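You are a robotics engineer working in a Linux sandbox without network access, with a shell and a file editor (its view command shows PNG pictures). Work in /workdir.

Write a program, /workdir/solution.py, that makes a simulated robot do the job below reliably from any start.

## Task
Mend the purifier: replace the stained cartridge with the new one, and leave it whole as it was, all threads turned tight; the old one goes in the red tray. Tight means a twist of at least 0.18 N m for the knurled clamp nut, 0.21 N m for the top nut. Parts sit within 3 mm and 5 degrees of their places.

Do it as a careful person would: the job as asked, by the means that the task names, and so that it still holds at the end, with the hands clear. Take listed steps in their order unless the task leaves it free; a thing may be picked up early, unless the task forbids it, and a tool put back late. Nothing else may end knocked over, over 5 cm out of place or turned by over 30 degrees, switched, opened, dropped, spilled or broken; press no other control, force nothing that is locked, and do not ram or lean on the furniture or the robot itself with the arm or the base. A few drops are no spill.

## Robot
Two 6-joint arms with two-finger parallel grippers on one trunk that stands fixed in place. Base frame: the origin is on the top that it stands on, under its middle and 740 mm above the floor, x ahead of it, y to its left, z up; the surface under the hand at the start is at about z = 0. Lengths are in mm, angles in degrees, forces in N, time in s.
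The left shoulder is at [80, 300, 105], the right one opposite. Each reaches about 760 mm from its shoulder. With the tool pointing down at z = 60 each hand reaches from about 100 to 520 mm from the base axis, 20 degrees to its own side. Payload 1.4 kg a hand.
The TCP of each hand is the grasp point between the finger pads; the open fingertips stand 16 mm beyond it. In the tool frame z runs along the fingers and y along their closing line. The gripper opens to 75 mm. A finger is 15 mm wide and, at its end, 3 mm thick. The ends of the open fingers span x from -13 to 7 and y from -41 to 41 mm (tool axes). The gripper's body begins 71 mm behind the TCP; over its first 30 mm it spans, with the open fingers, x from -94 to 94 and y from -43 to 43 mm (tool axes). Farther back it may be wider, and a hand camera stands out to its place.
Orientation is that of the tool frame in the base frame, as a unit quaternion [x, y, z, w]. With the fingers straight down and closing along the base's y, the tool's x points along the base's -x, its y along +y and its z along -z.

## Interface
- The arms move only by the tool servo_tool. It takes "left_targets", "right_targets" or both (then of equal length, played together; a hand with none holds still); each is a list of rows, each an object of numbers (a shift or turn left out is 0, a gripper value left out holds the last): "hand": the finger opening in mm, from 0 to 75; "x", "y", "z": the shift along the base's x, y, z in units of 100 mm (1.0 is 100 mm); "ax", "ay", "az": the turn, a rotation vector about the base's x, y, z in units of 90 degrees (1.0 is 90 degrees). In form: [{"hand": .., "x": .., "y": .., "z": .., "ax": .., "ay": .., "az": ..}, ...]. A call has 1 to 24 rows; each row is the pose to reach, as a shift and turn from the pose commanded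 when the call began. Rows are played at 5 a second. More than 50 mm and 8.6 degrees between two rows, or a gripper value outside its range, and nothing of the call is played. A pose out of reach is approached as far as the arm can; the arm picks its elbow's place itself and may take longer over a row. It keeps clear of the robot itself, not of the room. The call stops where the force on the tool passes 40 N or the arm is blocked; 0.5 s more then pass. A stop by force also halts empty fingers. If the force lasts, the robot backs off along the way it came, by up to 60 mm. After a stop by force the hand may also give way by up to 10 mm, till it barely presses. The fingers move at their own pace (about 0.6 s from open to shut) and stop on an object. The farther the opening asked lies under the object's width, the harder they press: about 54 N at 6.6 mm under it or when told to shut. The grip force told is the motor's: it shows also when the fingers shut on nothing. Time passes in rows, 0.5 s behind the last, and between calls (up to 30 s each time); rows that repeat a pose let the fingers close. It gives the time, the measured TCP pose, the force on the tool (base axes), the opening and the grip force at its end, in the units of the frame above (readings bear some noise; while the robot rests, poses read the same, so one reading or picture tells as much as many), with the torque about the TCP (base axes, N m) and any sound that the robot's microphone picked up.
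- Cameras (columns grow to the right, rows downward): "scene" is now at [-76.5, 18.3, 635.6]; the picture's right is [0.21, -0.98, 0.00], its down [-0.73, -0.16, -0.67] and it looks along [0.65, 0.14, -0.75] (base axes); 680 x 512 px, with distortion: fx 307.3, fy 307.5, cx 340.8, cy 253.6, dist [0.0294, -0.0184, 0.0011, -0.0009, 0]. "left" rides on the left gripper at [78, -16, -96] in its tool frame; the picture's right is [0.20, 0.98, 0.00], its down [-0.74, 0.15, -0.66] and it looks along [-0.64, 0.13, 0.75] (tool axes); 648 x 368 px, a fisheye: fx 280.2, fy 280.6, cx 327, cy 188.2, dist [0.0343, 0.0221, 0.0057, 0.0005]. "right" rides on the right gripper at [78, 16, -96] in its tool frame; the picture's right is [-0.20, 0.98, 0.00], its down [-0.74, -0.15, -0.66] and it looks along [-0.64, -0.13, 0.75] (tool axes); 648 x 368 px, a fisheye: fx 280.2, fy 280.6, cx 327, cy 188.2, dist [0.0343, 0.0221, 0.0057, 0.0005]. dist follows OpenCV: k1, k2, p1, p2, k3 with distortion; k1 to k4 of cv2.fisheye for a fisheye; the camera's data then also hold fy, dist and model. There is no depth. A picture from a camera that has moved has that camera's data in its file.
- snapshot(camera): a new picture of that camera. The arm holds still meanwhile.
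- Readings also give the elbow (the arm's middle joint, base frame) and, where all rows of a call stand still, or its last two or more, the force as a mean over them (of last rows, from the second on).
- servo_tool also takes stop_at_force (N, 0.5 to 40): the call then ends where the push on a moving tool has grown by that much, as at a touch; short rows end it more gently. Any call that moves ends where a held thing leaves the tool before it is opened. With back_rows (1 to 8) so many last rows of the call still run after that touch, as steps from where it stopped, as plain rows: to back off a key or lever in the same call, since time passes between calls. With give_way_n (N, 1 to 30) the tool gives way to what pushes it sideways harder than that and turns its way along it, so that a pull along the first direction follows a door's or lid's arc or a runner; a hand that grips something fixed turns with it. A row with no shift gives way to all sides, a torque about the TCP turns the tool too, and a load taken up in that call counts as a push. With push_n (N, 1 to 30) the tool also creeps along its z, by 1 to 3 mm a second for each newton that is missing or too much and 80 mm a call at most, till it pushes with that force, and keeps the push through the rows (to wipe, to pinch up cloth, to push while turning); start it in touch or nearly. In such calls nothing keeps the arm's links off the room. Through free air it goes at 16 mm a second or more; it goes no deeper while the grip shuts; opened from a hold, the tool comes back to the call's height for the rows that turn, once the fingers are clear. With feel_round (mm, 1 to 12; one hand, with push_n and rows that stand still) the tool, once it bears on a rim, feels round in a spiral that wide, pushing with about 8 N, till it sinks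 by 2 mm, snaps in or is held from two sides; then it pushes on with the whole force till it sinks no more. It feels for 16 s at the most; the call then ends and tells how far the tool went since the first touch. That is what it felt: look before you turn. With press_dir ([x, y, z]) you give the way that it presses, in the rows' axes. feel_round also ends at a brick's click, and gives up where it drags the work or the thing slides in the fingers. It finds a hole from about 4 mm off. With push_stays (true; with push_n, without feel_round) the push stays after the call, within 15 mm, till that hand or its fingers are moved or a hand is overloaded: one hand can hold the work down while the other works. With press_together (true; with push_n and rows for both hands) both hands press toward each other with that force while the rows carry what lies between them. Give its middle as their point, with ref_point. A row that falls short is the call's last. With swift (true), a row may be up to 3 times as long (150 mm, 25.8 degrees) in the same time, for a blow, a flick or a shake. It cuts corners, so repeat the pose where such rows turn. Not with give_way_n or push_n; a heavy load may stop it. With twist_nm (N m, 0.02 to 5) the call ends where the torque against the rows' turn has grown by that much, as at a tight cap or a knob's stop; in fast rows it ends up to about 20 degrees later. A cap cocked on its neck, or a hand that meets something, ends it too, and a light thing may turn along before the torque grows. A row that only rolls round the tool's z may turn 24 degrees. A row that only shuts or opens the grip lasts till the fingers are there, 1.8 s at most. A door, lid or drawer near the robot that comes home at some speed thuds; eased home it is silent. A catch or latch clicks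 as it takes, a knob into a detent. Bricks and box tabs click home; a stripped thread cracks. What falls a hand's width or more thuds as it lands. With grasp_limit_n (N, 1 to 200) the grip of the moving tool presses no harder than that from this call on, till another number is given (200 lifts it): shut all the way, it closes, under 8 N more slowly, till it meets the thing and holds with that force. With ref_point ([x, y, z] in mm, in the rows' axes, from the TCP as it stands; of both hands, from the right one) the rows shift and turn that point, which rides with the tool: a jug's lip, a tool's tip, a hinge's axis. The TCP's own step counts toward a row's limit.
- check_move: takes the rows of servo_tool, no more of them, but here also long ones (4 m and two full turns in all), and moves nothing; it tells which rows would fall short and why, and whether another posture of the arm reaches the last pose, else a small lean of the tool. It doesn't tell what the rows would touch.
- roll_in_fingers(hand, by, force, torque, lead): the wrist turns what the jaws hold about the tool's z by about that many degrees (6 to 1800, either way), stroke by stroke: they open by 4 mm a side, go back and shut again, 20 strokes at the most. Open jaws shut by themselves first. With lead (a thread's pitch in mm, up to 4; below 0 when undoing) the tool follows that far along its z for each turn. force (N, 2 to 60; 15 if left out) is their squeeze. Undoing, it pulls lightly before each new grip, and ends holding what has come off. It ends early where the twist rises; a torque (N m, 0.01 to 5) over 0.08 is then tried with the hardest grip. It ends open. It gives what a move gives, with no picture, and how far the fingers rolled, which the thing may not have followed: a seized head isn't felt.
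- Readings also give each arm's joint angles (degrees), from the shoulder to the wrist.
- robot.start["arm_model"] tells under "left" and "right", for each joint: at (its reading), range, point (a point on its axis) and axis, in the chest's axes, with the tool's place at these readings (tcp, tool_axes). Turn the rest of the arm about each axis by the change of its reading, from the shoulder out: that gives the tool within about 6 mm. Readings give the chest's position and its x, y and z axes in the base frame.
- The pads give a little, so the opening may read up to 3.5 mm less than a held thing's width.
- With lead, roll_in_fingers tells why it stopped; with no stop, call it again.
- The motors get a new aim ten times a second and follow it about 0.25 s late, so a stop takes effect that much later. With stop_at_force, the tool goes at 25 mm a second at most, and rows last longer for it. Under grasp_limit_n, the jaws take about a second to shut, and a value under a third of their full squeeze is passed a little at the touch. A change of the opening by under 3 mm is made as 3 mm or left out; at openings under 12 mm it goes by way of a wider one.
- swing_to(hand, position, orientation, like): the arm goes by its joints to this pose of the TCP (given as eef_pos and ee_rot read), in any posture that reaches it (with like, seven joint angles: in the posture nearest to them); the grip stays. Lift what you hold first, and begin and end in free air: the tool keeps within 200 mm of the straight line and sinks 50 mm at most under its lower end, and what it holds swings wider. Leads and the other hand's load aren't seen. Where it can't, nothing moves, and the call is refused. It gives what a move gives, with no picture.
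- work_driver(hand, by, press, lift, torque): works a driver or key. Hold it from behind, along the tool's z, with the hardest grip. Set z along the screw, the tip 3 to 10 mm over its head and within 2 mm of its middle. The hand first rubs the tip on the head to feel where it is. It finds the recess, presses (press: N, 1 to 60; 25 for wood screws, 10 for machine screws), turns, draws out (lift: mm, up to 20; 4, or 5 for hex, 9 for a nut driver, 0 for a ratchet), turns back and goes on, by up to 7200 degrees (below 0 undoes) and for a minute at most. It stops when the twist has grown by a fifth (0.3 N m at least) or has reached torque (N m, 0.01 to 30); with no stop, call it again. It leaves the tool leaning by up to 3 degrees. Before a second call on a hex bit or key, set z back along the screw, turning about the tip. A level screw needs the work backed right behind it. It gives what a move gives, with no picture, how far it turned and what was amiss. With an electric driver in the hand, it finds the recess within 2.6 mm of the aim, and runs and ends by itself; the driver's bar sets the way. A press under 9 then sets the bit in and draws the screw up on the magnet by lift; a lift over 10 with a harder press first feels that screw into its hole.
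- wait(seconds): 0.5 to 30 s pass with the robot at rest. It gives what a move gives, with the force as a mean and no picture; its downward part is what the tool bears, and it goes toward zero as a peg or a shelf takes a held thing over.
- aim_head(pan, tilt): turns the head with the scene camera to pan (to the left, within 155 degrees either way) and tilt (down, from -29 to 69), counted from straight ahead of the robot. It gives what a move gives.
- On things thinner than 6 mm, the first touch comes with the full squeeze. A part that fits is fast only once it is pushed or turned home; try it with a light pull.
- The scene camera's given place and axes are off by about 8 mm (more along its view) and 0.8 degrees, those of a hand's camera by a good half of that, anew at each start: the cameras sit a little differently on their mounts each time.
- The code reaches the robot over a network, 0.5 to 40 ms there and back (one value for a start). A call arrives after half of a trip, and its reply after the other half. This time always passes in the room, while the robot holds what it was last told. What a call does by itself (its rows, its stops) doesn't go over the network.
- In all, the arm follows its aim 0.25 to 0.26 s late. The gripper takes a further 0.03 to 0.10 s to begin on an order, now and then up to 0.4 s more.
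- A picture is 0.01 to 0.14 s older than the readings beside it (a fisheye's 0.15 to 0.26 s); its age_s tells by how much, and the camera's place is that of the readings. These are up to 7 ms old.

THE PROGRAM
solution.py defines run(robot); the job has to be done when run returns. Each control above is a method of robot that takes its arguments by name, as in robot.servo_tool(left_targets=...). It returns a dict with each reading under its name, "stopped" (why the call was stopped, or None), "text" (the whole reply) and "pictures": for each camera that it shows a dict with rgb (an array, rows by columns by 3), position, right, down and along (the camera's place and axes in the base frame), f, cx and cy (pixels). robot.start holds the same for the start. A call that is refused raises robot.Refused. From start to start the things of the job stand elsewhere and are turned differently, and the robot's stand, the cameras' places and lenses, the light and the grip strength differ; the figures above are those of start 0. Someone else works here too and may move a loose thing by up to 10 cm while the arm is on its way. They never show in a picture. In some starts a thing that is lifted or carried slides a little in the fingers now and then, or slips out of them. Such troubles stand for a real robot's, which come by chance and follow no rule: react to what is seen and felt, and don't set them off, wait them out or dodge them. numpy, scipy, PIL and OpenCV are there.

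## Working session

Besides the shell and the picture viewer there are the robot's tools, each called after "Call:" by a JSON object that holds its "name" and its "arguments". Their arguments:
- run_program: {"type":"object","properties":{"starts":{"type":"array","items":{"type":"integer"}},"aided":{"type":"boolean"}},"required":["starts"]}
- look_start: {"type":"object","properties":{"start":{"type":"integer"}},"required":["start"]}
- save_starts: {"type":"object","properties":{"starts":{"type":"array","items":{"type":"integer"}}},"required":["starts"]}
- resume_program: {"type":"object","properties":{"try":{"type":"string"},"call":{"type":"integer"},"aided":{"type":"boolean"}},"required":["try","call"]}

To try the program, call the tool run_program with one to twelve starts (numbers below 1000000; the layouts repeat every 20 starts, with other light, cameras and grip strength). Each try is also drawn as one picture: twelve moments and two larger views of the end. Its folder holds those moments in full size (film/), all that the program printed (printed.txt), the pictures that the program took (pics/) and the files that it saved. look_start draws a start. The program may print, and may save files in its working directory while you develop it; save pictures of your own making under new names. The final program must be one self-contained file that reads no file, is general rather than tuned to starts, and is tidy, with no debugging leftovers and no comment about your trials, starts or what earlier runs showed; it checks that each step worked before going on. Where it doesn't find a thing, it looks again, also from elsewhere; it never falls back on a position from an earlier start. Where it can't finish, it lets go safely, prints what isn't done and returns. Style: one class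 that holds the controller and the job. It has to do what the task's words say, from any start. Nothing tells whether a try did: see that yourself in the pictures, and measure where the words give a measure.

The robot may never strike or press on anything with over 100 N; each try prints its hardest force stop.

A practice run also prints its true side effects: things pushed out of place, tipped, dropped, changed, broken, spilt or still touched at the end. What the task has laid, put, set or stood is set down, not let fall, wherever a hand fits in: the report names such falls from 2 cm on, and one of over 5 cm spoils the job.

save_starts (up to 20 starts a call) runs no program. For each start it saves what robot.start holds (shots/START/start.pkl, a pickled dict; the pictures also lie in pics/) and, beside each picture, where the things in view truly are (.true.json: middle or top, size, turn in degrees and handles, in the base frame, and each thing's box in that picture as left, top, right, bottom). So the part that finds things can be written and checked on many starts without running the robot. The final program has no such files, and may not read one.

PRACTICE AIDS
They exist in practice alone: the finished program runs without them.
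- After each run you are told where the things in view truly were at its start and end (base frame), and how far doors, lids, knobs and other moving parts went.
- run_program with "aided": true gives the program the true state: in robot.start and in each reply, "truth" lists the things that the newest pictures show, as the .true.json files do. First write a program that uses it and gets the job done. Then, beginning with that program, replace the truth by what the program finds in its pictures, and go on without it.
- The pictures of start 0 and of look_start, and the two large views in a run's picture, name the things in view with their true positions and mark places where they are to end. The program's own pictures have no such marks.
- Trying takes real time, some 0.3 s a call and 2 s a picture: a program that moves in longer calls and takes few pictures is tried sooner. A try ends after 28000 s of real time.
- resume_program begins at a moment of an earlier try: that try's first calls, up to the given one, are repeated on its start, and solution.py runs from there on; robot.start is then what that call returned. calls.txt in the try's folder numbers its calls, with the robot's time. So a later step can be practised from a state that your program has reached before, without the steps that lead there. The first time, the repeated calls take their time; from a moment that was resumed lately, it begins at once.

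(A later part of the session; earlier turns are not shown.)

```bash
cd /workdir; cat src/h_rod.py src/i_job.py src/j_run.py
```

```text
    # ------------------------------------------------------------ working on the rod

    def on_axis(self, underside, heading):
        """The tool's pose that has the held part upright on the rod's axis with its underside at this height."""
        middle = self.purifier[:3, 3] + (underside + PARTS[self.held.name].height / 2) * UP
        return holding_upright(self.held.grip, middle, heading)

    def underside(self):
        return (self.tool(self.held.hand) @ self.held.grip)[2, 3] - PARTS[self.held.name].height / 2

    def grip_on_rod(self, name, *destinations):
        """Grip the topmost part of the purifier, if possible with a hand that reaches the destinations."""
        size, place = PARTS[name], self.on_rod(name)
        plan = self.plan_carry(name, place, *destinations) or self.plan_carry(name, place)
        if plan is None:
            raise RuntimeError(f"no hand can get at the {name}")
        hand, heading = plan.hand, heading_of(plan.tool)
        rise = self.purifier_top() + 22 - (size.seat + size.height - size.grip)
        while solve_joints(self.arms[hand], lifted(plan.tool, rise)) is None:
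            rise -= 4
        self.begin(plan, rise, name)
        view = self.look(hand)
        if not self.sight_purifier(hand, view):
            self.seek_purifier(hand)
        if self.above_seat:
            self.spot_on_rod(name, view)

        def target():
            return holding_upright(plan.grip, self.on_rod(name).middle + self.above_seat * UP, heading)

        self.settle(hand, lifted(target(), rise - self.above_seat), 2.0)
        self.settle(hand, target(), 2.0)
        self.sight_purifier(hand, self.look(hand))
        self.settle(hand, target(), 0.6)
        self.shut(hand, name, plan.grip, rise - self.above_seat)
        return heading

    def turn(self, nut, heading, bias, pace=22.0, **options):
        """Turn the gripped nut till the hand has this heading, leaning on it upward by bias mm."""
        hand, size = self.held.hand, PARTS[self.held.name]
        lead = size.lead / 360
        turns = np.linspace(0, heading - nut.heading, int(abs(heading - nut.heading) / pace) + 2)[1:]
        targets = [self.on_axis(nut.height + bias + lead * turn, nut.heading + turn) for turn in (*turns, turns[-1])]
        stopped = self.play(hand, targets, touching=True, swift=pace > 8, **options)
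        turned = turns[-1] / 2 + wrapped(heading_of(self.tool(hand)) - nut.heading - turns[-1] / 2)
        nut.heading, nut.height, nut.turned = nut.heading + turned, nut.height + lead * turned, nut.turned + turned
        self.above_seat, self.drift = nut.height - size.seat, self.drift + DRIFT / 4
        return stopped

    def regrip(self, nut, heading):
        """Open the fingers round the nut, swing to this heading and grip it again."""
        hand, size = self.held.hand, PARTS[self.held.name]
        back = np.linspace(nut.heading, heading, int(abs(heading - nut.heading) / 22) + 2)
        targets = [self.on_axis(nut.height, turn) for turn in (nut.heading, *back, heading, heading)]
        if self.play(hand, targets, {1: size.width + 10, len(targets) - 1: 0}, touching=True, swift=True):
            raise RuntimeError(f"the {hand} hand was stopped")
        self.trim(hand, np.eye(6)[2])
        nut.heading = heading

    def start_turning(self, heading):
        """The state of the gripped nut, with the headings between which the hand can turn it."""
        held = self.held
        first, last = self.swing(held.hand, held.name, held.grip, self.on_rod(held.name).middle, heading)
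        return Record(heading=heading, height=self.underside(), turned=0.0, first=first, last=last)

    def unscrew(self, heading):
        """Turn the gripped nut back, at the last with a light pull, till it comes away."""
        nut, size = self.start_turning(heading), PARTS[self.held.name]
        for stroke in range(45):
            if stroke:
                self.regrip(nut, nut.first)
            self.turn(nut, nut.last, 8 if self.above_seat > 4 * size.lead else 1)
            if self.underside() > nut.height + 4.5:
                back = np.linspace(nut.heading, heading, int(abs(heading - nut.heading) / 7) + 2)
                self.play(self.held.hand, [self.on_axis(nut.height + 9, turn) for turn in back], touching=True)
                return
        raise RuntimeError(f"the {self.held.name} doesn't come off")

    def pull_off(self, name, *destinations):
        """Get the topmost part off the rod and into a hand."""
        heading = self.grip_on_rod(name, *destinations)
        hand = self.held.hand
        if PARTS[name].lead:
            self.unscrew(heading)
        self.stack.remove(name)
        self.above_seat, self.drift = 0.0, self.drift + DRIFT
        if self.slide(hand, self.on_axis(ROD_TIP + 14, heading), 12, touching=True):
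            raise RuntimeError(f"the {name} sticks")
        self.measure_grip(self.look(hand))

    def take_aim(self):
        """Look where the held part and the purifier are; how many of the purifier's edge points showed."""
        view = self.look(self.held.hand)
        self.measure_grip(view)
        return self.sight_purifier(self.held.hand, view)

    def bring_over_rod(self, name):
        """Fetch a loose part and hold it just above the rod; the hand's heading."""
        place = self.on_rod(name)
        self.pick_up(name, place)
        plan = self.plan_place(self.held.hand, name, self.held.grip, place)
        if plan is None:
            raise RuntimeError(f"the {name} sits badly in the fingers")
        hand, heading = plan.hand, heading_of(plan.tool)
        for back, aside in ((0, 0), (70, 70), (70, -70), (100, 0), (0, 70), (0, -70)):
            vantage = pose(moved(pose(turn=[0, 0, heading]), [-back, aside, place.rise])) @ plan.tool
            in_reach = solve_joints(self.arms[hand], vantage, solve_joints(self.arms[hand], plan.tool)) is not None
            if not back and not aside or in_reach and self.room(hand, [vantage], 60, load=self.held)[0] > 12:
                self.travel(hand, vantage)
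                if self.take_aim() >= 90:
                    break
        else:
            self.park()
            self.seek_purifier(hand)
        self.settle(hand, self.on_axis(ROD_TIP + 13, heading), 1.5)
        self.take_aim()
        for _ in range(2):
            self.play(hand, [self.on_axis(ROD_TIP + height, heading) for height in (11, 11, 8, 5)], touching=True)
            self.trim(hand)
        return heading

    def rub(self, heading, direction):
        """Ease the caught part off its edge, press it lightly and drag it to and fro over the rod's middle.

        The wrist is soft, so the aim goes much farther aside than the part does."""
        height, way = self.underside(), moved(pose(turn=[0, 0, direction]), [1, 0, 0])
        path = [(-2, 2), (-2.5, 1), (-2.5, -3.5)] + [(aside, -3.5) for aside in (4, 8, 12, 12, 0, -6, -9, -12, -12, 0)]
        targets = [pose(aside * way) @ self.on_axis(height + above, heading) for aside, above in path]
        self.play(self.held.hand, targets, touching=True)

    def lower_on_rod(self, heading, rest):
        """Lower the held part till it bears at this height, rubbing it over the edges where it catches."""
        hand, rubs, looked_at = self.held.hand, 0, np.inf
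        while rubs < 12 and (height := self.underside()) > PARTS[self.held.name].seat - 6:
            self.play(hand, [self.on_axis(height - depth, heading) for depth in (3.5, 7)], touching=True)
            if self.underside() < height - 2:
                continue
            if self.underside() < looked_at - 3 or rubs % 4 == 0:
                self.take_aim()
                looked_at = self.underside()
            if self.underside() < rest + 2:
                return
            self.rub(heading, heading + 180 + 112.5 * rubs)
            rubs += 1
        raise RuntimeError(f"the {self.held.name} doesn't go down the rod")

    def screw_on(self, heading, free_turns):
        """Run the held nut down its thread and tighten it, till it withstands the twist twice running."""
        nut, withstood = self.start_turning(heading), False
        for stroke in range(45):
            if stroke:
                self.regrip(nut, nut.last)
            before, slowly = nut.turned, withstood or nut.turned < -360 * free_turns
            end, pace = (max(nut.first, nut.heading - 110), 5) if slowly else (nut.first, 22)
            stopped = "torque" in (self.turn(nut, end, -3, pace, twist_nm=TWIST) or "")
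            if stopped and withstood and before - nut.turned < 40:
                return
            withstood = stopped
        raise RuntimeError(f"the {self.held.name} doesn't get tight")

    def put_on(self, name):
        """Bring a part down the rod to its seat, a nut screwed tight, and see that it is there."""
        size, fetched = PARTS[name], name not in self.stack
        self.retried = None if fetched else name
        heading = self.bring_over_rod(name) if fetched else self.grip_on_rod(name)
        hand = self.held.hand
        self.lower_on_rod(heading, size.seat + THREAD_TURNS * size.lead)
        self.stack += [name] if fetched else []
        self.above_seat, self.drift = self.underside() - size.seat, self.drift + DRIFT
        if size.lead:
            self.screw_on(heading, THREAD_TURNS - 1.2 if fetched else -1)
        self.let_go(self.purifier_top() + 22 - (size.seat + size.height - size.grip))
        view = self.look(hand)
        self.sight_purifier(hand, view)
        if not self.spot_on_rod(name, view) or abs(self.above_seat) > 2:
            raise RuntimeError(f"the {name} is not on its seat")
        self.above_seat = 0.0
        self.fitted.append(name)

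    # ------------------------------------------------------------ the job

    def find_dropped(self):
        """Look where a part that left the fingers has got to."""
        name, hand, left_at = self.dropped.name, self.dropped.hand, self.dropped.pose
        self.set_fingers(hand, wide_for(name))
        if name in self.stack:
            self.stack.remove(name)
            self.above_seat = 0.0
        if norm(left_at[:2, 3] - self.purifier[:2, 3]) < 40:
            self.leave_rod(hand)
            view = self.look(hand)
            self.sight_purifier(hand, view)
            if self.spot_on_rod(name, view):
                self.stack.append(name)
        if name not in self.stack and not self.spot_part(name, self.look(hand)):
            self.seek_part(name)
        self.dropped = None

    def lies_in_tray(self, name):
        return name in self.loose and np.all(np.abs(inv(self.tray) @ self.loose[name])[:2, 3] < [48, 38])

    def step(self):
        """Do what the state of the job asks for next; False when nothing is left."""
        old, new = "old cartridge", "new cartridge"
        if not self.surveyed:
            self.survey()
        elif self.dropped:
            self.find_dropped()
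        elif self.held and self.held.name in self.stack:
            self.let_go(0)
        elif not self.mapped:
            self.map_table()
        elif self.held and self.held.name == old:
            self.discard()
        elif self.held:
            self.park()
        elif old in self.stack and tilt_of(self.loose[new]) > 45:
            self.stand_up(new, self.on_rod(new))
        elif self.stack[-1:] == [old]:
            self.pull_off(old, self.in_tray(old))
        elif old in self.stack or self.retried in self.stack[len(self.fitted):]:
            self.pull_off(self.stack[-1])
        elif not self.lies_in_tray(old):
            self.pick_up(old, self.in_tray(old))
        elif self.fitted != ORDER:
            self.put_on(ORDER[len(self.fitted)])
        else:
            return False
        return True

    def mend(self):
        """Work through the job. When a trouble comes again, look afresh and go about it another way."""
        troubles = []
        while len(troubles) < MOST_SETBACKS:
            try:
                progress = len(self.stack), len(self.fitted)
                if not self.step():
                    break
                if progress != (len(self.stack), len(self.fitted)):
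                    self.repeats = 0
            except (RuntimeError, self.robot.Refused) as trouble:
                print(f"Setback: {trouble}.")
                self.repeats = troubles.count(str(trouble))
                self.mapped = self.mapped and not self.repeats
                troubles.append(str(trouble))
        self.finish()

    def finish(self):
        """Set down what is still held, take the hands clear and tell what is left undone."""
        try:
            if self.held and self.held.name not in self.stack:
                self.park()
        except (RuntimeError, self.robot.Refused) as trouble:
            print(f"Setback: {trouble}.")
        for hand in HANDS:
            try:
                if self.load_of(hand):
                    if self.held.name not in self.stack:
                        self.slide(hand, lifted(self.tool(hand), -self.underside() - 3), 10, stop_at_force=8)
                    self.let_go(30)
                self.rest(hand)
            except (RuntimeError, self.robot.Refused) as trouble:
                print(f"The {hand} hand is not clear: {trouble}.")
        undone = [f"the {name} is not fitted" for name in ORDER if name not in self.fitted]
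        if not self.lies_in_tray("old cartridge"):
            undone.append("the old cartridge is not in the red tray")
        print("Not done: " + "; ".join(undone) + "." if undone else "The purifier is mended.")


def run(robot):
    Mender(robot).mend()
```

```bash
cd /workdir; cat src/a_head.py src/d_find.py
```

```text
"""Replace the stained cartridge of a water purifier with a two-armed robot.

The purifier is a stack on a rod: cartridge, pressure disc, clamp nut, housing, top nut.
The parts come off one by one and are parked on the table, the old cartridge goes in the
red tray, and the stack is rebuilt round the new one.

The arms' readings are millimetres and degrees off, so every step is aimed by the hand's
camera: models of the things are fitted to the edges in its pictures, and each sight of
the purifier also refines a model of that arm's error.

Lengths are in mm and angles in degrees. A pose is a 4 x 4 matrix in the base frame.
"""
from itertools import product
from types import SimpleNamespace as Record

import cv2
import numpy as np
from numpy.linalg import inv, norm
from scipy.spatial.transform import Rotation


# ---------------------------------------------------------------- geometry

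UP = np.array([0.0, 0.0, 1.0])


def unit(vectors):
    return vectors / (norm(vectors, axis=-1, keepdims=True) + 1e-12)


def wrapped(angle):
    return (angle + 180) % 360 - 180


def bearing(vector):
    return np.degrees(np.arctan2(vector[1], vector[0]))


def pose(position=(0, 0, 0), turn=(0, 0, 0)):
    """The pose with this position and rotation vector."""
    result = np.eye(4)
    result[:3, :3] = cv2.Rodrigues(np.radians(np.asarray(turn, float)))[0]
    result[:3, 3] = position
    return result


def turn_of(transform):
    return Rotation.from_matrix(transform[:3, :3]).as_rotvec(degrees=True)


def moved(transform, points):
    return np.asarray(points) @ transform[:3, :3].T + transform[:3, 3]


def nudged(transform, change, pivot):
    """Shift by change[:3] and turn by change[3:] about the pivot."""
    return pose(pivot + change[:3], change[3:]) @ pose(-pivot) @ transform


def tilt_of(transform):
    return np.degrees(np.arccos(np.clip(transform[2, 2], -1, 1)))


def circle(radius, height, count=48):
    angles = np.linspace(0, 2 * np.pi, count, endpoint=False)
    return np.c_[radius * np.cos(angles), radius * np.sin(angles), np.full(count, height)]


def cylinder(radius, low, high, colour, fillet=0.0, rims=(), bore=-np.inf):
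    """A solid is a convex core swollen by a fillet. rims: the radii of sharp edges on its faces."""
    inner = radius - fillet

    def distance(points):
        off_axis = np.hypot(points[..., 0], points[..., 1])
        across = np.maximum(off_axis - inner, bore - off_axis)
        along = np.abs(points[..., 2] - (low + high) / 2) - (high - low) / 2 + fillet
        outside = np.hypot(np.maximum(across, 0), np.maximum(along, 0))
        return outside + np.minimum(np.maximum(across, along), 0) - fillet

    core = np.vstack([circle(inner, low + fillet), circle(inner, high - fillet)])
    rims = [(circle(size, height, 24), facing) for size in rims for height, facing in ((high, UP), (low, -UP))]
    return Record(core=core, fillet=fillet, colour=colour, distance=distance, rims=rims)


def box(low, high, colour, fillet=0.0):
    low, high = np.array(low, float) + fillet, np.array(high, float) - fillet

    def distance(points):
        beyond = np.maximum(low - points, points - high)
        return norm(np.maximum(beyond, 0), axis=-1) + np.minimum(beyond.max(-1), 0) - fillet

    core = np.array(np.meshgrid(*zip(low, high))).reshape(3, -1).T
    return Record(core=core, fillet=fillet, colour=colour, distance=distance, rims=[])


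def raised(solid, height):
    offset = height * UP
    return Record(core=solid.core + offset, fillet=solid.fillet, colour=solid.colour,
                  distance=lambda points: solid.distance(points - offset),
                  rims=[(rim + offset, facing) for rim, facing in solid.rims])


# ---------------------------------------------------------------- finding things

def outlines(view, solids, placed):
    """The solids' outlines in the picture with their colours, the farthest first."""
    eye = moved(inv(placed), view.pose[:3, 3])
    ordered = sorted(solids, key=lambda solid: -norm(solid.core.mean(0) - eye))
    return [(pixels(view, moved(placed, silhouette(solid, eye, 3.0)[0])), solid.colour) for solid in ordered]


def open_pixels(view, screens):
    """A mask of the pixels that show neither the hand's own fingers nor one of the screens."""
    height, width = view.image.shape[:2]
    spots = np.mgrid[0:height:4, 0:width:4][::-1].reshape(2, -1).T + 1.5
    clear = in_frame(view, spots, 0)
    if view.tool is not None:
        path = view.pose[:3, 3] + rays(view, spots)[:, None] * np.arange(50, 180, 3.0)[:, None]
        clear &= finger_distance(moved(inv(view.tool), path), view.opening).min(1) > 1.5
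    mask = np.kron(clear.reshape(-(-height // 4), -1), np.ones((4, 4))).astype(np.uint8)[:height, :width].copy()
    for placed, solids in screens:
        if (placed[:3, 3] - view.pose[:3, 3]) @ view.pose[:3, 2] > 30:
            margin = min(6 * view.lens.focal[0] / norm(placed[:3, 3] - view.pose[:3, 3]), 8)
            for outline, _ in outlines(view, solids, placed):
                cv2.fillPoly(mask, [np.int32(np.round(outline))], 0)
                cv2.polylines(mask, [np.int32(np.round(outline))], True, 0, int(2 * margin) + 1)
    return mask > 0


def resemblance(view, solids, placed, usable):
    """From 0 to 1, how well the colours in and round the body's outline agree with it."""
    drawn = outlines(view, solids, placed)
    corners = np.vstack([outline for outline, _ in drawn])
    rim = int(np.clip(0.12 * np.ptp(corners, axis=0).min(), 2, 12))
    left, top = np.maximum(np.floor(corners.min(0)).astype(int) - rim - 1, 0)
    right, bottom = np.maximum(np.ceil(corners.max(0)).astype(int) + rim + 2, 0)
    window = np.s_[top:bottom, left:right]
    labels = np.zeros(usable[window].shape, np.uint8)
    if not labels.size:
        return 0.0
    for label, (outline, _) in enumerate(drawn, 1):
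        cv2.fillPoly(labels, [np.int32((outline - [left, top]) * 16)], label, shift=4)
    scores, areas = [], []
    for label, (_, colour) in enumerate(drawn, 1):
        inside = (labels == label) & usable[window]
        if colour and inside.sum() > 5:
            around = cv2.dilate(inside.astype(np.uint8), np.ones((2 * rim + 1,) * 2)) > 0
            around &= (labels == 0) & usable[window]
            likeness = view.colours[colour][window]
            spill = likeness[around].mean() if around.any() and colour != "table" else 0.0
            scores.append(likeness[inside].mean() * (1 - 0.8 * spill))
            areas.append(inside.sum())
    whole = cv2.contourArea(cv2.convexHull(corners.astype(np.float32)))
    return np.average(scores, weights=np.sqrt(areas)) * min(1.0, 1.8 * sum(areas) / whole) if scores else 0.0


FLAT_STANCES = [pose(turn=[0, 0, yaw]) for yaw in range(0, 180, 15)]


def stances_of(name):
    """The poses that a part can rest in on a level top."""
    size = PARTS[name]
    lying = [pose(size.radius * UP, [0, 0, yaw]) @ pose(turn=[0, 90, 0]) for yaw in range(0, 360, 15)]
    return [pose(size.height / 2 * UP), *lying]


def refine_body(view, solids, placed, screens, usable, reaches):
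    """Fit a resting body from a guess of its pose, and score the fit from 0 to 1."""
    size = np.ptp(np.vstack([solid.core for solid in solids]), axis=0).max()
    scale = size * view.lens.focal[0] / norm(placed[:3, 3] - view.pose[:3, 3])
    prior = spread([15, 15, 0.5 if view.tool is None else 4], [0.7, 0.7, 12])
    fit = fit_body(view, solids, placed, prior, screens, reaches=[*(r for r in reaches if r < scale / 4), 4, 3, 2, 2])
    fit.score = resemblance(view, solids, fit.pose, usable) * min(1.0, 0.4 + fit.support)
    return fit


def find_body(view, solids, stances, floor_at, screens=(), last=None):
    """Fit the body at its last place, or else at patches of its first solid's colour; the fits, best first.

    floor_at gives the height that the body would rest on at a place, or None where it can't be."""
    usable, eye, key = open_pixels(view, screens), view.pose[:3, 3], solids[0]
    for reaches in ((12, 9, 6), (24, 12, 9, 6)) if last is not None else ():
        fit = refine_body(view, solids, last, screens, usable, reaches)
        if fit.support > 0.75 and fit.count > 25 and fit.score > 0.1:
            fit.score = 1.0
            return [fit]
    mask = ((view.colours[key.colour] > 0.45) & usable).astype(np.uint8)
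    _, _, sizes, middles = cv2.connectedComponentsWithStats(cv2.morphologyEx(mask, cv2.MORPH_OPEN, np.ones((2, 2))))
    guesses = [] if last is None else [(resemblance(view, solids, last, usable), last)]
    for area, ray in zip(sizes[1:, cv2.CC_STAT_AREA], rays(view, middles)[1:]):
        trials = []
        for stance in stances if ray[2] < -0.2 else []:
            middle = moved(stance, key.core.mean(0))
            floor = floor_at(eye + ray * (middle[2] - eye[2]) / ray[2])
            if floor is not None:
                distance = (middle[2] + floor - eye[2]) / ray[2]
                placed = pose(eye + ray * distance - middle) @ stance
                if 0.06 < area / (np.ptp(key.core, axis=0).max() * view.lens.focal[0] / distance) ** 2 < 3:
                    trials.append((resemblance(view, solids, placed, usable), placed))
        trials.sort(key=lambda trial: -trial[0])
        guesses += trials[:2] + [trial for trial in trials[2:] if trial[1][2, 2] > 0.9][:1]
    guesses.sort(key=lambda guess: -guess[0])
    fits = [refine_body(view, solids, placed, screens, usable, (16, 12, 9, 6)) for score, placed in guesses[:5]
            if score > 0.15]
    return sorted(fits, key=lambda fit: -fit.score)


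def find_leaflet(view):
    """The pose of the leaning leaflet, from the nearest long line between table and white, or None."""
    along = np.arange(-205, 206, 10.0)
    fronts, middles = np.mgrid[330:580:5, -400:451:25].reshape(2, -1)
    found = []
    for yaw in range(-24, 25, 2):
        def shown(colour, back, height):
            line = moved(pose(turn=[0, 0, yaw]), np.c_[np.full_like(along, back), along, np.full_like(along, height)])
            return sampled(view.colours[colour], pixels(view, np.c_[fronts, middles, 0 * fronts][:, None] + line))

        scores = np.mean(shown("table", -9, 0) * shown("white", 5, 7) * (0.5 + 0.5 * shown("white", 110, 150)), 1)
        found += [(score, front, middle, yaw) for score, front, middle in zip(scores, fronts, middles) if score > 0.35]
    if not found:
        return None
    _, front, middle, yaw = max(found, key=lambda line: line[0] - line[1] / 600)
    return pose([front, middle, 0], [0, 0, yaw]) @ pose(turn=[0, LEAFLET_LEAN, 0])


def bare_table(view, points, screens=()):
    """Which points of the table the view shows as bare, and which it shows at all."""
    spots = pixels(view, points)
    seen = sampled(open_pixels(view, screens).astype(np.float32), spots) > 0.9
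    return seen & (sampled(view.colours["table"], spots) > 0.4), seen
```

```bash
cd /workdir; cat src/c_vision.py
```

```text
# ---------------------------------------------------------------- cameras and colours

TABLE_RGB = np.array([125.0, 82.0, 50.0])
# How things look once a picture is balanced to give the table the colour above.
SHADES = {
    "table": [(125, 82, 50), (70, 45, 27), (160, 115, 85), (140, 85, 40)],
    "wood": [(170, 135, 85), (110, 88, 55)],
    "white": [(200, 200, 195), (135, 135, 130), (150, 132, 115)],
    "black": [(30, 30, 30), (62, 62, 62), (58, 48, 44)],
    "blue": [(45, 95, 190), (22, 42, 90), (75, 115, 180), (75, 90, 108), (48, 58, 72)],
    "orange": [(225, 122, 28), (195, 108, 42), (135, 70, 22), (208, 120, 66)],
    "brass": [(150, 114, 50), (110, 82, 32), (76, 57, 26), (232, 198, 112), (105, 68, 20), (88, 48, 10), (72, 34, 4)],
    "red": [(160, 42, 38), (90, 20, 18), (190, 80, 72)],
}


def colour_features(rgb):
    red, green, blue = np.moveaxis(np.log(np.asarray(rgb, np.float32) + 6), -1, 0)
    return np.stack([(red - green) / 0.06, (blue - green) / 0.09, (red + green + blue) / 0.75], -1)


def colour_maps(image):
    """For each colour, how likely each pixel is to show it."""
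    features = colour_features(np.maximum(cv2.GaussianBlur(image, (0, 0), 0.8), 0))
    maps = {name: sum((1 + np.sum((features - shade) ** 2, -1) / 8) ** -5 for shade in colour_features(shades))
            for name, shades in SHADES.items()}
    total = sum(maps.values())
    return {name: weight / total for name, weight in maps.items()}


def lens_of(picture):
    return Record(focal=np.array([picture["f"], picture["fy"]]), centre=np.array([picture["cx"], picture["cy"]]),
                  dist=np.array(picture["dist"], float), fisheye=picture["model"] == "fisheye")


def given_pose(picture):
    result = pose(picture["position"])
    result[:3, :3] = Rotation.from_matrix(np.array([picture[k] for k in ("right", "down", "along")]).T).as_matrix()
    return result


def pixels(view, points):
    """Where points of the base frame show in the view."""
    local, k = (points - view.pose[:3, 3]) @ view.pose[:3, :3], view.lens.dist
    if view.lens.fisheye:
        across = np.hypot(local[..., 0], local[..., 1]) + 1e-9
        angle = np.arctan2(across, local[..., 2])
        flat = local[..., :2] * (angle * np.polyval([*k[::-1], 1], angle ** 2) / across)[..., None]
    else:
        x, y = np.clip(np.moveaxis(local[..., :2] / np.maximum(local[..., 2:], 1), -1, 0), -1.6, 1.6)
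        square = x * x + y * y
        gain = np.polyval([k[4], k[1], k[0], 1], square)
        flat = np.stack([x * gain + 2 * k[2] * x * y + k[3] * (square + 2 * x * x),
                         y * gain + 2 * k[3] * x * y + k[2] * (square + 2 * y * y)], -1)
    return flat * view.lens.focal + view.lens.centre


def rays(view, spots):
    """The directions in the base frame that these pixels look along."""
    flat = (np.asarray(spots, float) - view.lens.centre) / view.lens.focal
    if view.lens.fisheye:
        angles = np.linspace(0, 1.6, 400)
        angle = np.interp(norm(flat, axis=1), angles * np.polyval([*view.lens.dist[::-1], 1], angles ** 2), angles)
        local = np.c_[unit(flat) * np.sin(angle)[:, None], np.cos(angle)]
    else:
        local = np.c_[cv2.undistortPoints(flat[:, None], np.eye(3), view.lens.dist)[:, 0], np.ones(len(flat))]
    return unit(local) @ view.pose[:3, :3].T


def sampled(image, spots):
    spots = np.asarray(spots, np.float32)
    grid = spots if spots.ndim == 3 else spots[None]
    values = cv2.remap(image, grid[..., 0], grid[..., 1], cv2.INTER_LINEAR, borderMode=cv2.BORDER_CONSTANT)
    return values if spots.ndim == 3 else values[0]


def in_frame(view, spots, margin=4):
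    height, width = view.image.shape[:2]
    inside = np.all((spots > margin) & (spots < [width - 1 - margin, height - 1 - margin]), -1)
    return inside & (norm((spots - view.lens.centre) / view.lens.focal, axis=-1) < 1.1)


def make_view(picture, camera_pose, tool=None, opening=0.0):
    """A picture with the pose of its camera, balanced on the colour of the table."""
    view = Record(lens=lens_of(picture), pose=camera_pose, tool=tool, opening=opening)
    image = picture["rgb"].astype(np.float32)
    spots = np.mgrid[3:image.shape[1]:6, 3:image.shape[0]:6].reshape(2, -1).T
    colours = image[spots[:, 1], spots[:, 0]] + 1
    ratios = colours[:, 1:] / colours[:, :1]
    table = np.all((ratios > [0.5, 0.25]) & (ratios < [0.76, 0.58]), 1) & (rays(view, spots)[:, 2] < -0.6)
    if table.sum() > 100:
        image *= (TABLE_RGB / np.median(colours[table], 0)).astype(np.float32)
    view.image = cv2.GaussianBlur(image, (0, 0), 0.5)
    view.colours = colour_maps(image)
    return view


# ---------------------------------------------------------------- fitting models to edges

def silhouette(solid, eye, spacing):
    """Points along the solid's outline as seen from the eye, with tangents and outward normals."""
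    middle = solid.core.mean(0)
    sight, offsets = unit(middle - eye), solid.core - eye
    across = unit(np.cross(sight, [0.3, 0.5, 0.8]))
    flat = offsets @ np.c_[across, np.cross(sight, across)] / np.maximum(offsets @ sight, 1)[:, None]
    corners = solid.core[cv2.convexHull(flat.astype(np.float32), returnPoints=False)[:, 0]]
    sides = np.roll(corners, -1, 0) - corners
    normals = unit(np.cross(corners - eye, sides))
    normals *= np.sign(np.sum(normals * (corners - middle), 1))[:, None]
    lengths = np.r_[0, np.cumsum(norm(sides, axis=1))]
    place = np.interp(np.arange(spacing / 2, lengths[-1], spacing), lengths, np.arange(len(lengths)))
    side, share = place.astype(int), place[:, None] % 1
    return corners[side] + share * sides[side] + solid.fillet * normals[side], unit(sides)[side], normals[side]


def unhidden(view, points, screens):
    """Which points are hidden neither by the fingers nor by the screens, pairs of pose and solids."""
    toward = view.pose[:3, 3] - points
    reach = norm(toward, axis=1)[:, None]
    steps = np.arange(2.5, min(reach.max(), 420), 2.5)
    path = points[:, None] + unit(toward)[:, None] * np.minimum(steps, reach)[..., None]
    clear = in_frame(view, pixels(view, points))
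    for placed, solids in screens:
        local = moved(inv(placed), path)
        for solid in solids:
            clear &= solid.distance(local).min(1) > 0.2
    if view.tool is not None:
        clear &= finger_distance(moved(inv(view.tool), path), view.opening).min(1) > 1.0
    return clear


def model_edges(view, solids, placed, screens, with_rims):
    """The edges of a body that the view should show, in the body's axes."""
    eye, edges = moved(inv(placed), view.pose[:3, 3]), []
    for solid in solids:
        lines = [(*silhouette(solid, eye, max(2.0, norm(eye) / 90)), solid.colour)]
        for rim, facing in solid.rims if with_rims else []:
            if (eye - rim[0]) @ facing > 0:
                outward = unit(rim - rim.mean(0))
                inner = (solid.distance(rim + outward) < 0.5) | (outward @ unit(eye - rim.mean(0)) > 0.2)
                lines.append((rim[inner], np.cross(UP, outward)[inner], outward[inner], None))
        others = [(placed, [other for other in solids if other is not solid]), *screens]
        for points, tangents, normals, colour in lines:
            seen = unhidden(view, moved(placed, points), others) if len(points) else []
            if np.any(seen):
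                edges.append(Record(points=points[seen], tangents=tangents[seen], normals=normals[seen], colour=colour))
    return edges


def projected_edge(view, edge, placed):
    """An edge's pixels and its outward normals in the picture."""
    spots, ahead, beside = (pixels(view, moved(placed, edge.points + 0.1 * step))
                            for step in (0, edge.tangents, edge.normals))
    across = unit(ahead - spots)[:, ::-1] * [-1, 1]
    return spots, across * np.sign(np.sum(across * (beside - spots), 1))[:, None]


def match_edge(view, edge, placed, reach):
    """Search across an edge for where it is in the picture: spots, normals and weights."""
    spots, across = projected_edge(view, edge, placed)
    along = across[:, ::-1] * [-1, 1]
    offsets = np.arange(-reach - 3, reach + 3.1, 0.5)
    line = spots[:, None] + offsets[:, None] * across[:, None]
    profile = sum(sampled(view.image, line + step * along[:, None]) for step in (-1, 0, 1)) / 3
    contrast = 10 * norm(profile[:, 8:-4] - profile[:, 4:-8], axis=2) / np.sqrt(profile[:, 6:-6].mean(2) + 40)
    score, offsets = contrast, offsets[6:-6]
    if edge.colour:
        likeness = sampled(view.colours[edge.colour], line)
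        score = contrast * (0.15 + likeness[:, :-12]) * (1.2 - likeness[:, 12:])
    rows = np.arange(len(spots))
    rough = np.argmax(np.minimum(score, 30 + 0.2 * score) * np.exp(-0.5 * (offsets / reach) ** 2), 1)
    best = np.argmax(contrast * (np.abs(np.arange(len(offsets)) - rough[:, None]) <= 2), 1).clip(1, len(offsets) - 2)
    before, peak, after = (contrast[rows, best + step] for step in (-1, 0, 1))
    shift = offsets[best] + 0.25 * np.clip((before - after) / np.minimum(before - 2 * peak + after, -1e-6), -2, 2)
    weights = np.clip((score[rows, rough] - 4) / 14, 0, 1) * (peak >= np.maximum(before, after))
    return spots + shift[:, None] * across, across, weights


def match_shift(view, edges, placed, reach):
    """Like match_edge for a body that may be far off: all its edges are slid together."""
    spots, across = map(np.concatenate, zip(*(projected_edge(view, edge, placed) for edge in edges)))
    shifts = np.mgrid[-reach:reach + 1:2, -reach:reach + 1:2].reshape(2, -1).T
    score = np.zeros(len(shifts))
    for edge in edges:
        if edge.colour not in (None, "table"):
            own, outward = projected_edge(view, edge, placed)
            inside, outside = (sampled(view.colours[edge.colour], shifts[:, None] + own + side * outward)
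                               for side in (-4, 4))
            score += np.sum(inside * (1.2 - outside), 1)
    best = shifts[np.argmax((score + 1) * (1 - 0.2 * np.sum(shifts ** 2, 1) / reach ** 2))]
    return spots + best, across, np.full(len(spots), 20.0)


def fit_edges(view, edges_at, start, prior, pivot, reaches):
    """Fit a body's pose to the picture, given the covariance of its shift and its turn about the pivot.

    support is the share of its visible edges that were found where they should be."""
    change, stiffness = np.zeros(6), inv(prior)
    result = Record(pose=start, change=change, covariance=prior, support=0.0, count=0)
    for reach in reaches:
        edges = edges_at(result.pose, reach)
        if not edges:
            return Record(pose=start, change=np.zeros(6), covariance=prior, support=0.0, count=0)
        points = np.vstack([edge.points for edge in edges])
        if reach > 12:
            spots, across, weights = match_shift(view, edges, result.pose, reach)
        else:
            matches = [match_edge(view, edge, result.pose, reach) for edge in edges]
            spots, across, weights = map(np.concatenate, zip(*matches))

        def misses(trial):
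            return np.sum((pixels(view, moved(nudged(start, trial, pivot), points)) - spots) * across, 1)

        for width in (0.5, 0.3, 0.2, 0.2):
            miss = misses(change)
            slopes = np.array([misses(change + 0.01 * axis) - miss for axis in np.eye(6)]).T / 0.01
            trust = weights / (1 + (miss / (width * reach + 0.2)) ** 2) / (0.4 * reach + 0.2) ** 2
            covariance = inv(slopes.T @ (trust[:, None] * slopes) + stiffness)
            change = change - covariance @ (slopes.T @ (trust * miss) + stiffness @ change)
        found = (weights > 0.2) & (np.abs(misses(change)) < 1.0)
        result = Record(pose=nudged(start, change, pivot), change=change, covariance=covariance,
                        support=found.mean(), count=int(found.sum()))
    return result


def fit_body(view, solids, start, prior, screens=(), pivot=None, reaches=(9, 6, 4, 3, 2, 2)):
    return fit_edges(view, lambda placed, reach: model_edges(view, solids, placed, screens, reach <= 6),
                     start, prior, start[:3, 3] if pivot is None else pivot, reaches)


def spread(shift, turn, axes=np.eye(4)):
    """The covariance of a shift and a turn with these deviations along these axes."""
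    frame = np.kron(np.eye(2), axes[:3, :3])
    return frame @ np.diag(np.r_[np.broadcast_to(shift, 3), np.broadcast_to(turn, 3)] ** 2.0) @ frame.T


def finger_edges(view):
    """The outline of both fingers in tool axes."""
    eye, edges = moved(inv(view.tool), view.pose[:3, 3]), []
    for side in (-1, 1):
        lines = [(FINGER_BACK, 1, (3, 14, 16))]
        if view.opening / 2 - side * eye[1] > 10:
            lines.append((FINGER_FRONT, -1, (4, 24)))
        for corners, outward, counts in lines:
            corners = (corners + [0, view.opening / 2, 0]) * [1, side, 1]
            for first, last, count in zip(corners, corners[1:], counts):
                share = np.linspace(0.25, 0.75, count) if count < 5 else np.linspace(0.08, 0.85, count)
                edges.append(Record(points=first + share[:, None] * (last - first), colour="black",
                                    tangents=np.tile(unit(last - first), (count, 1)),
                                    normals=np.tile([0, outward * side, 0] if count > 3 else UP, (count, 1))))
    return edges
```

```bash
cd /workdir/dev; cat dbg.py r2.py build.py ed.py p1.py smoke.py; cat t8.py
```

```text
# ---------------- development harness
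import pickle, time, base64, sys, traceback
T0=time.time()
np.set_printoptions(precision=1, suppress=True, linewidth=190)
MOST_SETBACKS=4
class Dev(Mender):
    n=0; shots=0; log=None; tag=''
    def say(self,*a,show=False):
        if self.log is None: self.log=open('log.txt','w')
        line=f"[{self.n} t{self.reading['clock']:.0f}] "+' '.join(str(np.round(x,2)) if isinstance(x,(float,np.floating)) else str(x) for x in a)
        self.log.write(line+'\n'); self.log.flush()
        if show: print(line)
    def call(self,control,**k):
        r=Mender.call(self,control,**k); self.n+=1
        extra={a:b for a,b in r.items() if not a.startswith(('stops so far','left_','right_','chest','head','text','clock','stopped','truth','pictures','taken','left joints','right joints'))}
        if r.get('stopped') or extra: self.say('  !',control,r.get('stopped'),extra)
        return r
    def state(self): return {k:v for k,v in self.__dict__.items() if k not in('robot','log','reading')}
    def checkpoint(self,tag):
        pickle.dump(self.state(),open(f'state{self.n}.pkl','wb')); self.say('checkpoint',tag)
    def look(self,camera):
        v=Mender.look(self,camera); p=self.reading['pictures'][camera]
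        pickle.dump(dict(pic=p,camera=camera,pose=v.pose,tool=v.tool,opening=v.opening,state=self.state(),reading={a:b for a,b in self.reading.items() if a!='pictures'}),open(f'v{self.n}.pkl','wb'))
        return v
    def sight_purifier(self,hand,view):
        a=view.tool.copy(); p=self.purifier; ok=Mender.sight_purifier(self,hand,view); self.say('  sight',hand,ok,view.tool[:3,3]-a[:3,3],turn_of(view.tool@inv(a)),LAST[0],'drift',(self.purifier-p)[:2,3],round(turn_of(self.purifier@inv(p))[2],1)); return ok
    def measure_grip(self,view):
        a=view.tool@self.held.grip; ok=Mender.measure_grip(self,view); b=view.tool@self.held.grip
        self.say('  grip',self.held.name,f'S{ok:.2f}',(b[:3,3]-a[:3,3])@pose(turn=[0,0,heading_of(view.tool)])[:3,:3],turn_of(b@inv(a))@view.tool[:3,:3],LAST[0],'w',view.opening); return ok
    def spot_part(self,name,view,*a):
        ok=Mender.spot_part(self,name,view,*a); self.say('  spot',name,ok,self.loose[name][:3,3] if ok else '',self.loose[name][:3,2] if ok else '',LAST[1]); return ok
    def spot_tray(self,view):
        ok=Mender.spot_tray(self,view); self.say('  spot tray',ok,self.tray[:3,3] if ok else '',LAST[1]); return ok
    def brief(self,tag,hand,show=False):
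        l=self.reading; T=self.tool(hand); o=self.purifier[:3,3]
        at=(T@self.held.grip)[:3,3]-o-UP*PARTS[self.held.name].height/2 if self.held else moved(T,GRIP_POINT)-o
        self.say(tag,at,'hd',round(heading_of(T),1),'F',l[hand+'_ft_force'],'T',l[hand+'_ft_torque'],'w',l[hand+'_gripper_width'],show=show)
    def turn(self,nut,heading,*a,**k):
        r=Mender.turn(self,nut,heading,*a,**k); self.brief(f'  turn {nut.turned:.0f} h{nut.height:.1f} {a} {r}',self.held.hand); return r
    def regrip(self,nut,heading):
        try: Mender.regrip(self,nut,heading)
        finally: self.brief('  regrip',self.held.hand)
    def bottom(self):
        T=self.tool(self.held.hand); return (moved(T@self.held.grip,[0,0,-PARTS[self.held.name].height/2])-self.purifier[:3,3])@pose(turn=[0,0,heading_of(T)])[:3,:3]
    def play(self,hand,targets,*a,**k):
        r=Mender.play(self,hand,targets,*a,**k); who=sys._getframe(1).f_code.co_name
        if who in('lower_on_rod','bring_over_rod','rub') and self.held:
            F=np.array(self.reading[hand+'_ft_force'])@pose(turn=[0,0,heading_of(self.tool(hand))])[:3,:3]
            self.say('    '+('hover' if who[0]=='b' else 'RUB' if who=='rub' else 'down'),self.held.name,self.bottom(),'F',F)
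        return r
    def lower_on_rod(self,heading,rest):
        n=self.n; Mender.lower_on_rod(self,heading,rest); self.say('  GATE',self.held.name,rest,'calls',self.n-n,self.bottom())
    def spot_on_rod(self,name,view):
        ok=Mender.spot_on_rod(self,name,view); self.say('  on rod',name,ok,self.above_seat,LAST[0]); return ok
    def step(self):
        self.checkpoint(f'stack {self.stack[-1:]} held {self.held and self.held.name} fitted {len(self.fitted)} wall {time.time()-T0:.0f}')
        try: return Mender.step(self)
        except Exception as e:
            self.say('SETBACK',repr(e),[f'{f.name}:{f.lineno}' for f in traceback.extract_tb(e.__traceback__)][1:],show=True); raise
    def press_down(self,hand,*a):
        r=Mender.press_down(self,hand,*a); self.brief(f'  press {r:.1f}',hand); return r
    def shut(self,hand,name,grip,*a):
        self.brief('  before shut '+name,hand); Mender.shut(self,hand,name,grip,*a); self.brief('  shut',hand)
    def travel(self,hand,goal,opening=None):
        Mender.travel(self,hand,goal,opening); T=self.tool(hand); self.say('  travel',hand,goal[:3,3],'hd',round(heading_of(T)),'pitch',round(np.degrees(np.arcsin(-T[2,0]))),'miss',T[:3,3]-goal[:3,3],'w',self.opening(hand))
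LAST=['','']
_fit_edges,_find_body=fit_edges,find_body
def fit_edges(*a,**k):
    f=_fit_edges(*a,**k); LAST[0]=f's{f.support:.2f} n{f.count}'; return f
def find_body(*a,**k):
    f=_find_body(*a,**k); LAST[1]=[f'{x.score:.2f}/{x.support:.2f}' for x in f]; return f
def make(robot):
    m=Dev(robot)
    if STATE:
        s=pickle.loads(base64.b64decode(STATE)); m.__dict__.update(s)
    return m
def run(robot):
    m=make(robot)
    try: m.mend()
    except Exception: m.say(traceback.format_exc()[-700:],show=True)
    m.say('END fitted',len(m.fitted),f'wall {time.time()-T0:.0f}',show=True)
"build.py [experiment.py [state.pkl]] -> solution.py"
import sys,glob,base64,pickle
src=''.join(open(f).read() for f in sorted(glob.glob('/workdir/src/[a-z]_*.py')))
if len(sys.argv)>1:
    st=''
    if len(sys.argv)>2:
        d=pickle.load(open(sys.argv[2],'rb')); d=d.get('state',d); st=base64.b64encode(pickle.dumps(d)).decode()
    src+=open('/workdir/dev/dbg.py').read()+f'\nSTATE={st!r}\n'+open(sys.argv[1]).read()
compile(src,'solution.py','exec'); open('/workdir/solution.py','w').write(src); print(len(src.splitlines()),'lines')
def sub(f,a,b,count=1):
    s=open(f).read(); assert s.count(a)>=1,(f,a); open(f,'w').write(s.replace(a,b,count))
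def between(f,a,b,new):
    s=open(f).read(); i=s.index(a); j=s.index(b,i) if b else len(s); open(f,'w').write(s[:i]+new+s[j:])
A,B,C,D,E,F,G,H,I=['/workdir/src/'+n+'.py' for n in 'a_head b_things c_vision d_find e_arm f_class g_handle h_rod i_job'.split()]
X='/workdir/dev/dbg.py'
"planning from the true layout, no motion"
from T import *
def truths(n):
    T={}
    for f in glob.glob(f'/workdir/shots/{n}/pics/*.true.json'):
        for t in json.load(open(f))['things']: T[t['name']]=t
    return T
class R: pass
def world(n):
    r=R(); r.start=pickle.load(open(f'/workdir/shots/{n}/start.pkl','rb')); m=Mender(r); T=truths(n)
    m.purifier=pose(np.array(T['top nut']['centre'])*[1,1,0],[0,0,T['top nut']['yaw']])
    m.spout_ends=[1]
    m.tray=pose(np.array(T['red tray']['centre'])*[1,1,0],[0,0,T['red tray']['yaw']])
    c=T['new cartridge']; m.loose['new cartridge']=pose(c['centre']) if c['centre'][2]>30 else pose(c['centre'],[0,0,c['yaw']+90])@pose(turn=[0,90,0])
    t=T['purifier leaflet']; m.leaflet=pose(np.array(t['centre'])*[1,1,0],[0,0,t['yaw']+90])@pose([-96,0,0],[0,36,0])
    m.board=pose(np.array(T['spare board']['centre'])*[1,1,0])
    for h in HANDS:
        L=m.lookout(h); q=solve_joints(m.arms[h],L); m.arms[h].joints=q
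        m.reading[h+'_eef_pos']=L[:3,3].tolist(); m.reading[h+'_ee_rot']=Rotation.from_matrix(L[:3,:3]).as_quat().tolist()
    grid=np.stack([*np.mgrid[60:561:10,-540:541:10],np.zeros((51,109))],-1); g=grid.reshape(-1,3)
    things=[o for o in m.obstacles('left') if o[0][2,3]<100]+[(pose(m.arms['right'].base),ARM_BASE),(m.purifier@pose(turn=[0,0,bearing(m.purifier[:3,3]+[76,0,0])-bearing(m.purifier[:3,0])]),[box([0,-30,0],[120,30,50],None)])]
    gap=clearances([pose(p+5*UP) for p in g],np.zeros((1,4)),things)
    bare=((gap>3)&(g[:,1]>-420)&(g[:,1]<500)&(g[:,0]>100)).reshape(51,109).astype(np.uint8)
    m.margins=(10*cv2.distanceTransform(np.pad(bare,1),cv2.DIST_L2,5)[1:-1:2,1:-1:2]).ravel(); m.spots=grid[::2,::2].reshape(-1,3)
    return m
def desc(m,p):
    if p is None: return 'None'
    T=p.tool; return f"{getattr(p,'hand','?')[0]} at {T[:3,3].round()} hd {heading_of(T):.0f} pitch {np.degrees(np.arcsin(-T[2,0])):.0f} cost {p.cost:.1f}"
if __name__=='__main__':
  for n in [int(a) for a in sys.argv[1:]] or range(20):
    m=world(n); t=time.time(); new='new cartridge'
    if tilt_of(m.loose[new])>45:
        f=m.hand_for(new,m.on_rod(new)); p=m.plan_standing(new,f); print(n,'lying',desc(m,p),p and desc(m,m.plan_parking(p.hand,new,p.grip,f)),f'{time.time()-t:.1f}s')
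    else:
        print(n,'direct',desc(m,m.plan_carry(new,m.on_table(new,m.loose[new][:3,3]),m.on_rod(new))),f'{time.time()-t:.1f}s')
"run the built solution.py on a kinematic stand-in whose eyes are the truth"
import sys,os,pickle,json,glob,time
os.makedirs('/tmp/smoke',exist_ok=True); os.chdir('/tmp/smoke')
exec(compile(open('/workdir/solution.py').read(),'solution.py','exec'))
class Robot:
    class Refused(Exception): pass
    def __init__(s,n):
        s.start=pickle.load(open(f'/workdir/shots/{n}/start.pkl','rb')); s.r=dict(s.start); s.arms={h:make_arm(s.start,h) for h in HANDS}
        s.T={h:pose(s.r[h+'_eef_pos']) for h in HANDS}
        for h in HANDS: s.T[h][:3,:3]=Rotation.from_quat(s.r[h+'_ee_rot']).as_matrix()
    def servo_tool(s,swift=False,**k):
        for h in HANDS:
            if h+'_targets' not in k: continue
            rows=k[h+'_targets']; assert len(rows)<=24; o=s.T[h]; a=s.arms[h]
            for row in rows:
                T=nudged(o,np.array([row.get(c,0)*f for c,f in zip(("x","y","z","ax","ay","az"),(100,100,100,90,90,90))]),o[:3,3]); m=3 if swift else 1
                assert norm(T[:3,3]-s.T[h][:3,3])<50*m and norm(turn_of(T@inv(s.T[h])))<8.6*m,'row too long'
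                a.joints=solve_joints(a,T,a.joints,margin=-5); s.T[h]=T
                if 'hand' in row: s.r[h+'_gripper_width']=row['hand']
            s.r[h+'_eef_pos']=T[:3,3].tolist(); s.r[h+'_ee_rot']=Rotation.from_matrix(T[:3,:3]).as_quat().tolist(); s.r[h+'_joint angles']=np.insert(a.joints,2,0).tolist()
        return dict(s.r,stopped=None)
    def aim_head(s,**k): return dict(s.r,stopped=None)
    def snapshot(s,camera): return dict(s.r,stopped=None)
run(Robot(int(sys.argv[1]) if len(sys.argv)>1 else 0))
from T import *
import re,copy
def restore(d):
    m=Mender.__new__(Mender); m.__dict__.update(copy.deepcopy(d['state'])); m.reading=d['reading']; [m.__dict__.setdefault(k,x) for k,x in dict(spout_ends=[1,-1],board=None,missed=[],repeats=0,mapped=True).items()]; return m,make_view(d['pic'],d['pose'].copy(),None if d['tool'] is None else d['tool'].copy(),d['opening'])
if __name__=='__main__':
  res={}
  for s in (0,1,4,6,9,11,13,16):
    L=open(f'/workdir/runs/016_start{s}/log.txt').read().splitlines(); seen=set()
    for i,l in enumerate(L):
        g=re.match(r'\[(\d+) t\d+\]\s+before shut ([a-z ]+) \[\s*(\S+)\s+(\S+)',l)
        if g and abs(float(g[3]))<5 and abs(float(g[4]))<5 and g[2] not in seen:
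            name=g[2]; seen.add(name); n=int(g[1])
            while not os.path.exists(f'/workdir/runs/016_start{s}/v{n}.pkl'): n-=1
            d=pickle.load(open(f'/workdir/runs/016_start{s}/v{n}.pkl','rb')); m,v=restore(d); hand=d['camera']
            st=m.stack; m.stack=st[:-1] if name not in('housing',) else st
            ok=m.sight_purifier(hand,v); size=PARTS[name]
            seat=m.purifier@pose((size.seat+size.height/2)*UP)
            f=fit_body(v,size.solids,seat,spread([4,4,4],1),[(m.purifier,FRAME)],reaches=(9,6,4,3,2,2))
            R=pose(turn=[0,0,heading_of(v.tool)])[:3,:3]; e=(f.pose[:3,3]-seat[:3,3])@R
            res.setdefault(name,[]).append(e); print(s,n,name,hand,ok,e,turn_of(f.pose@inv(seat))@R,round(f.support,2),f.count)
  for k,e in res.items(): print(k,np.median(e,0),np.std(e,0))
```

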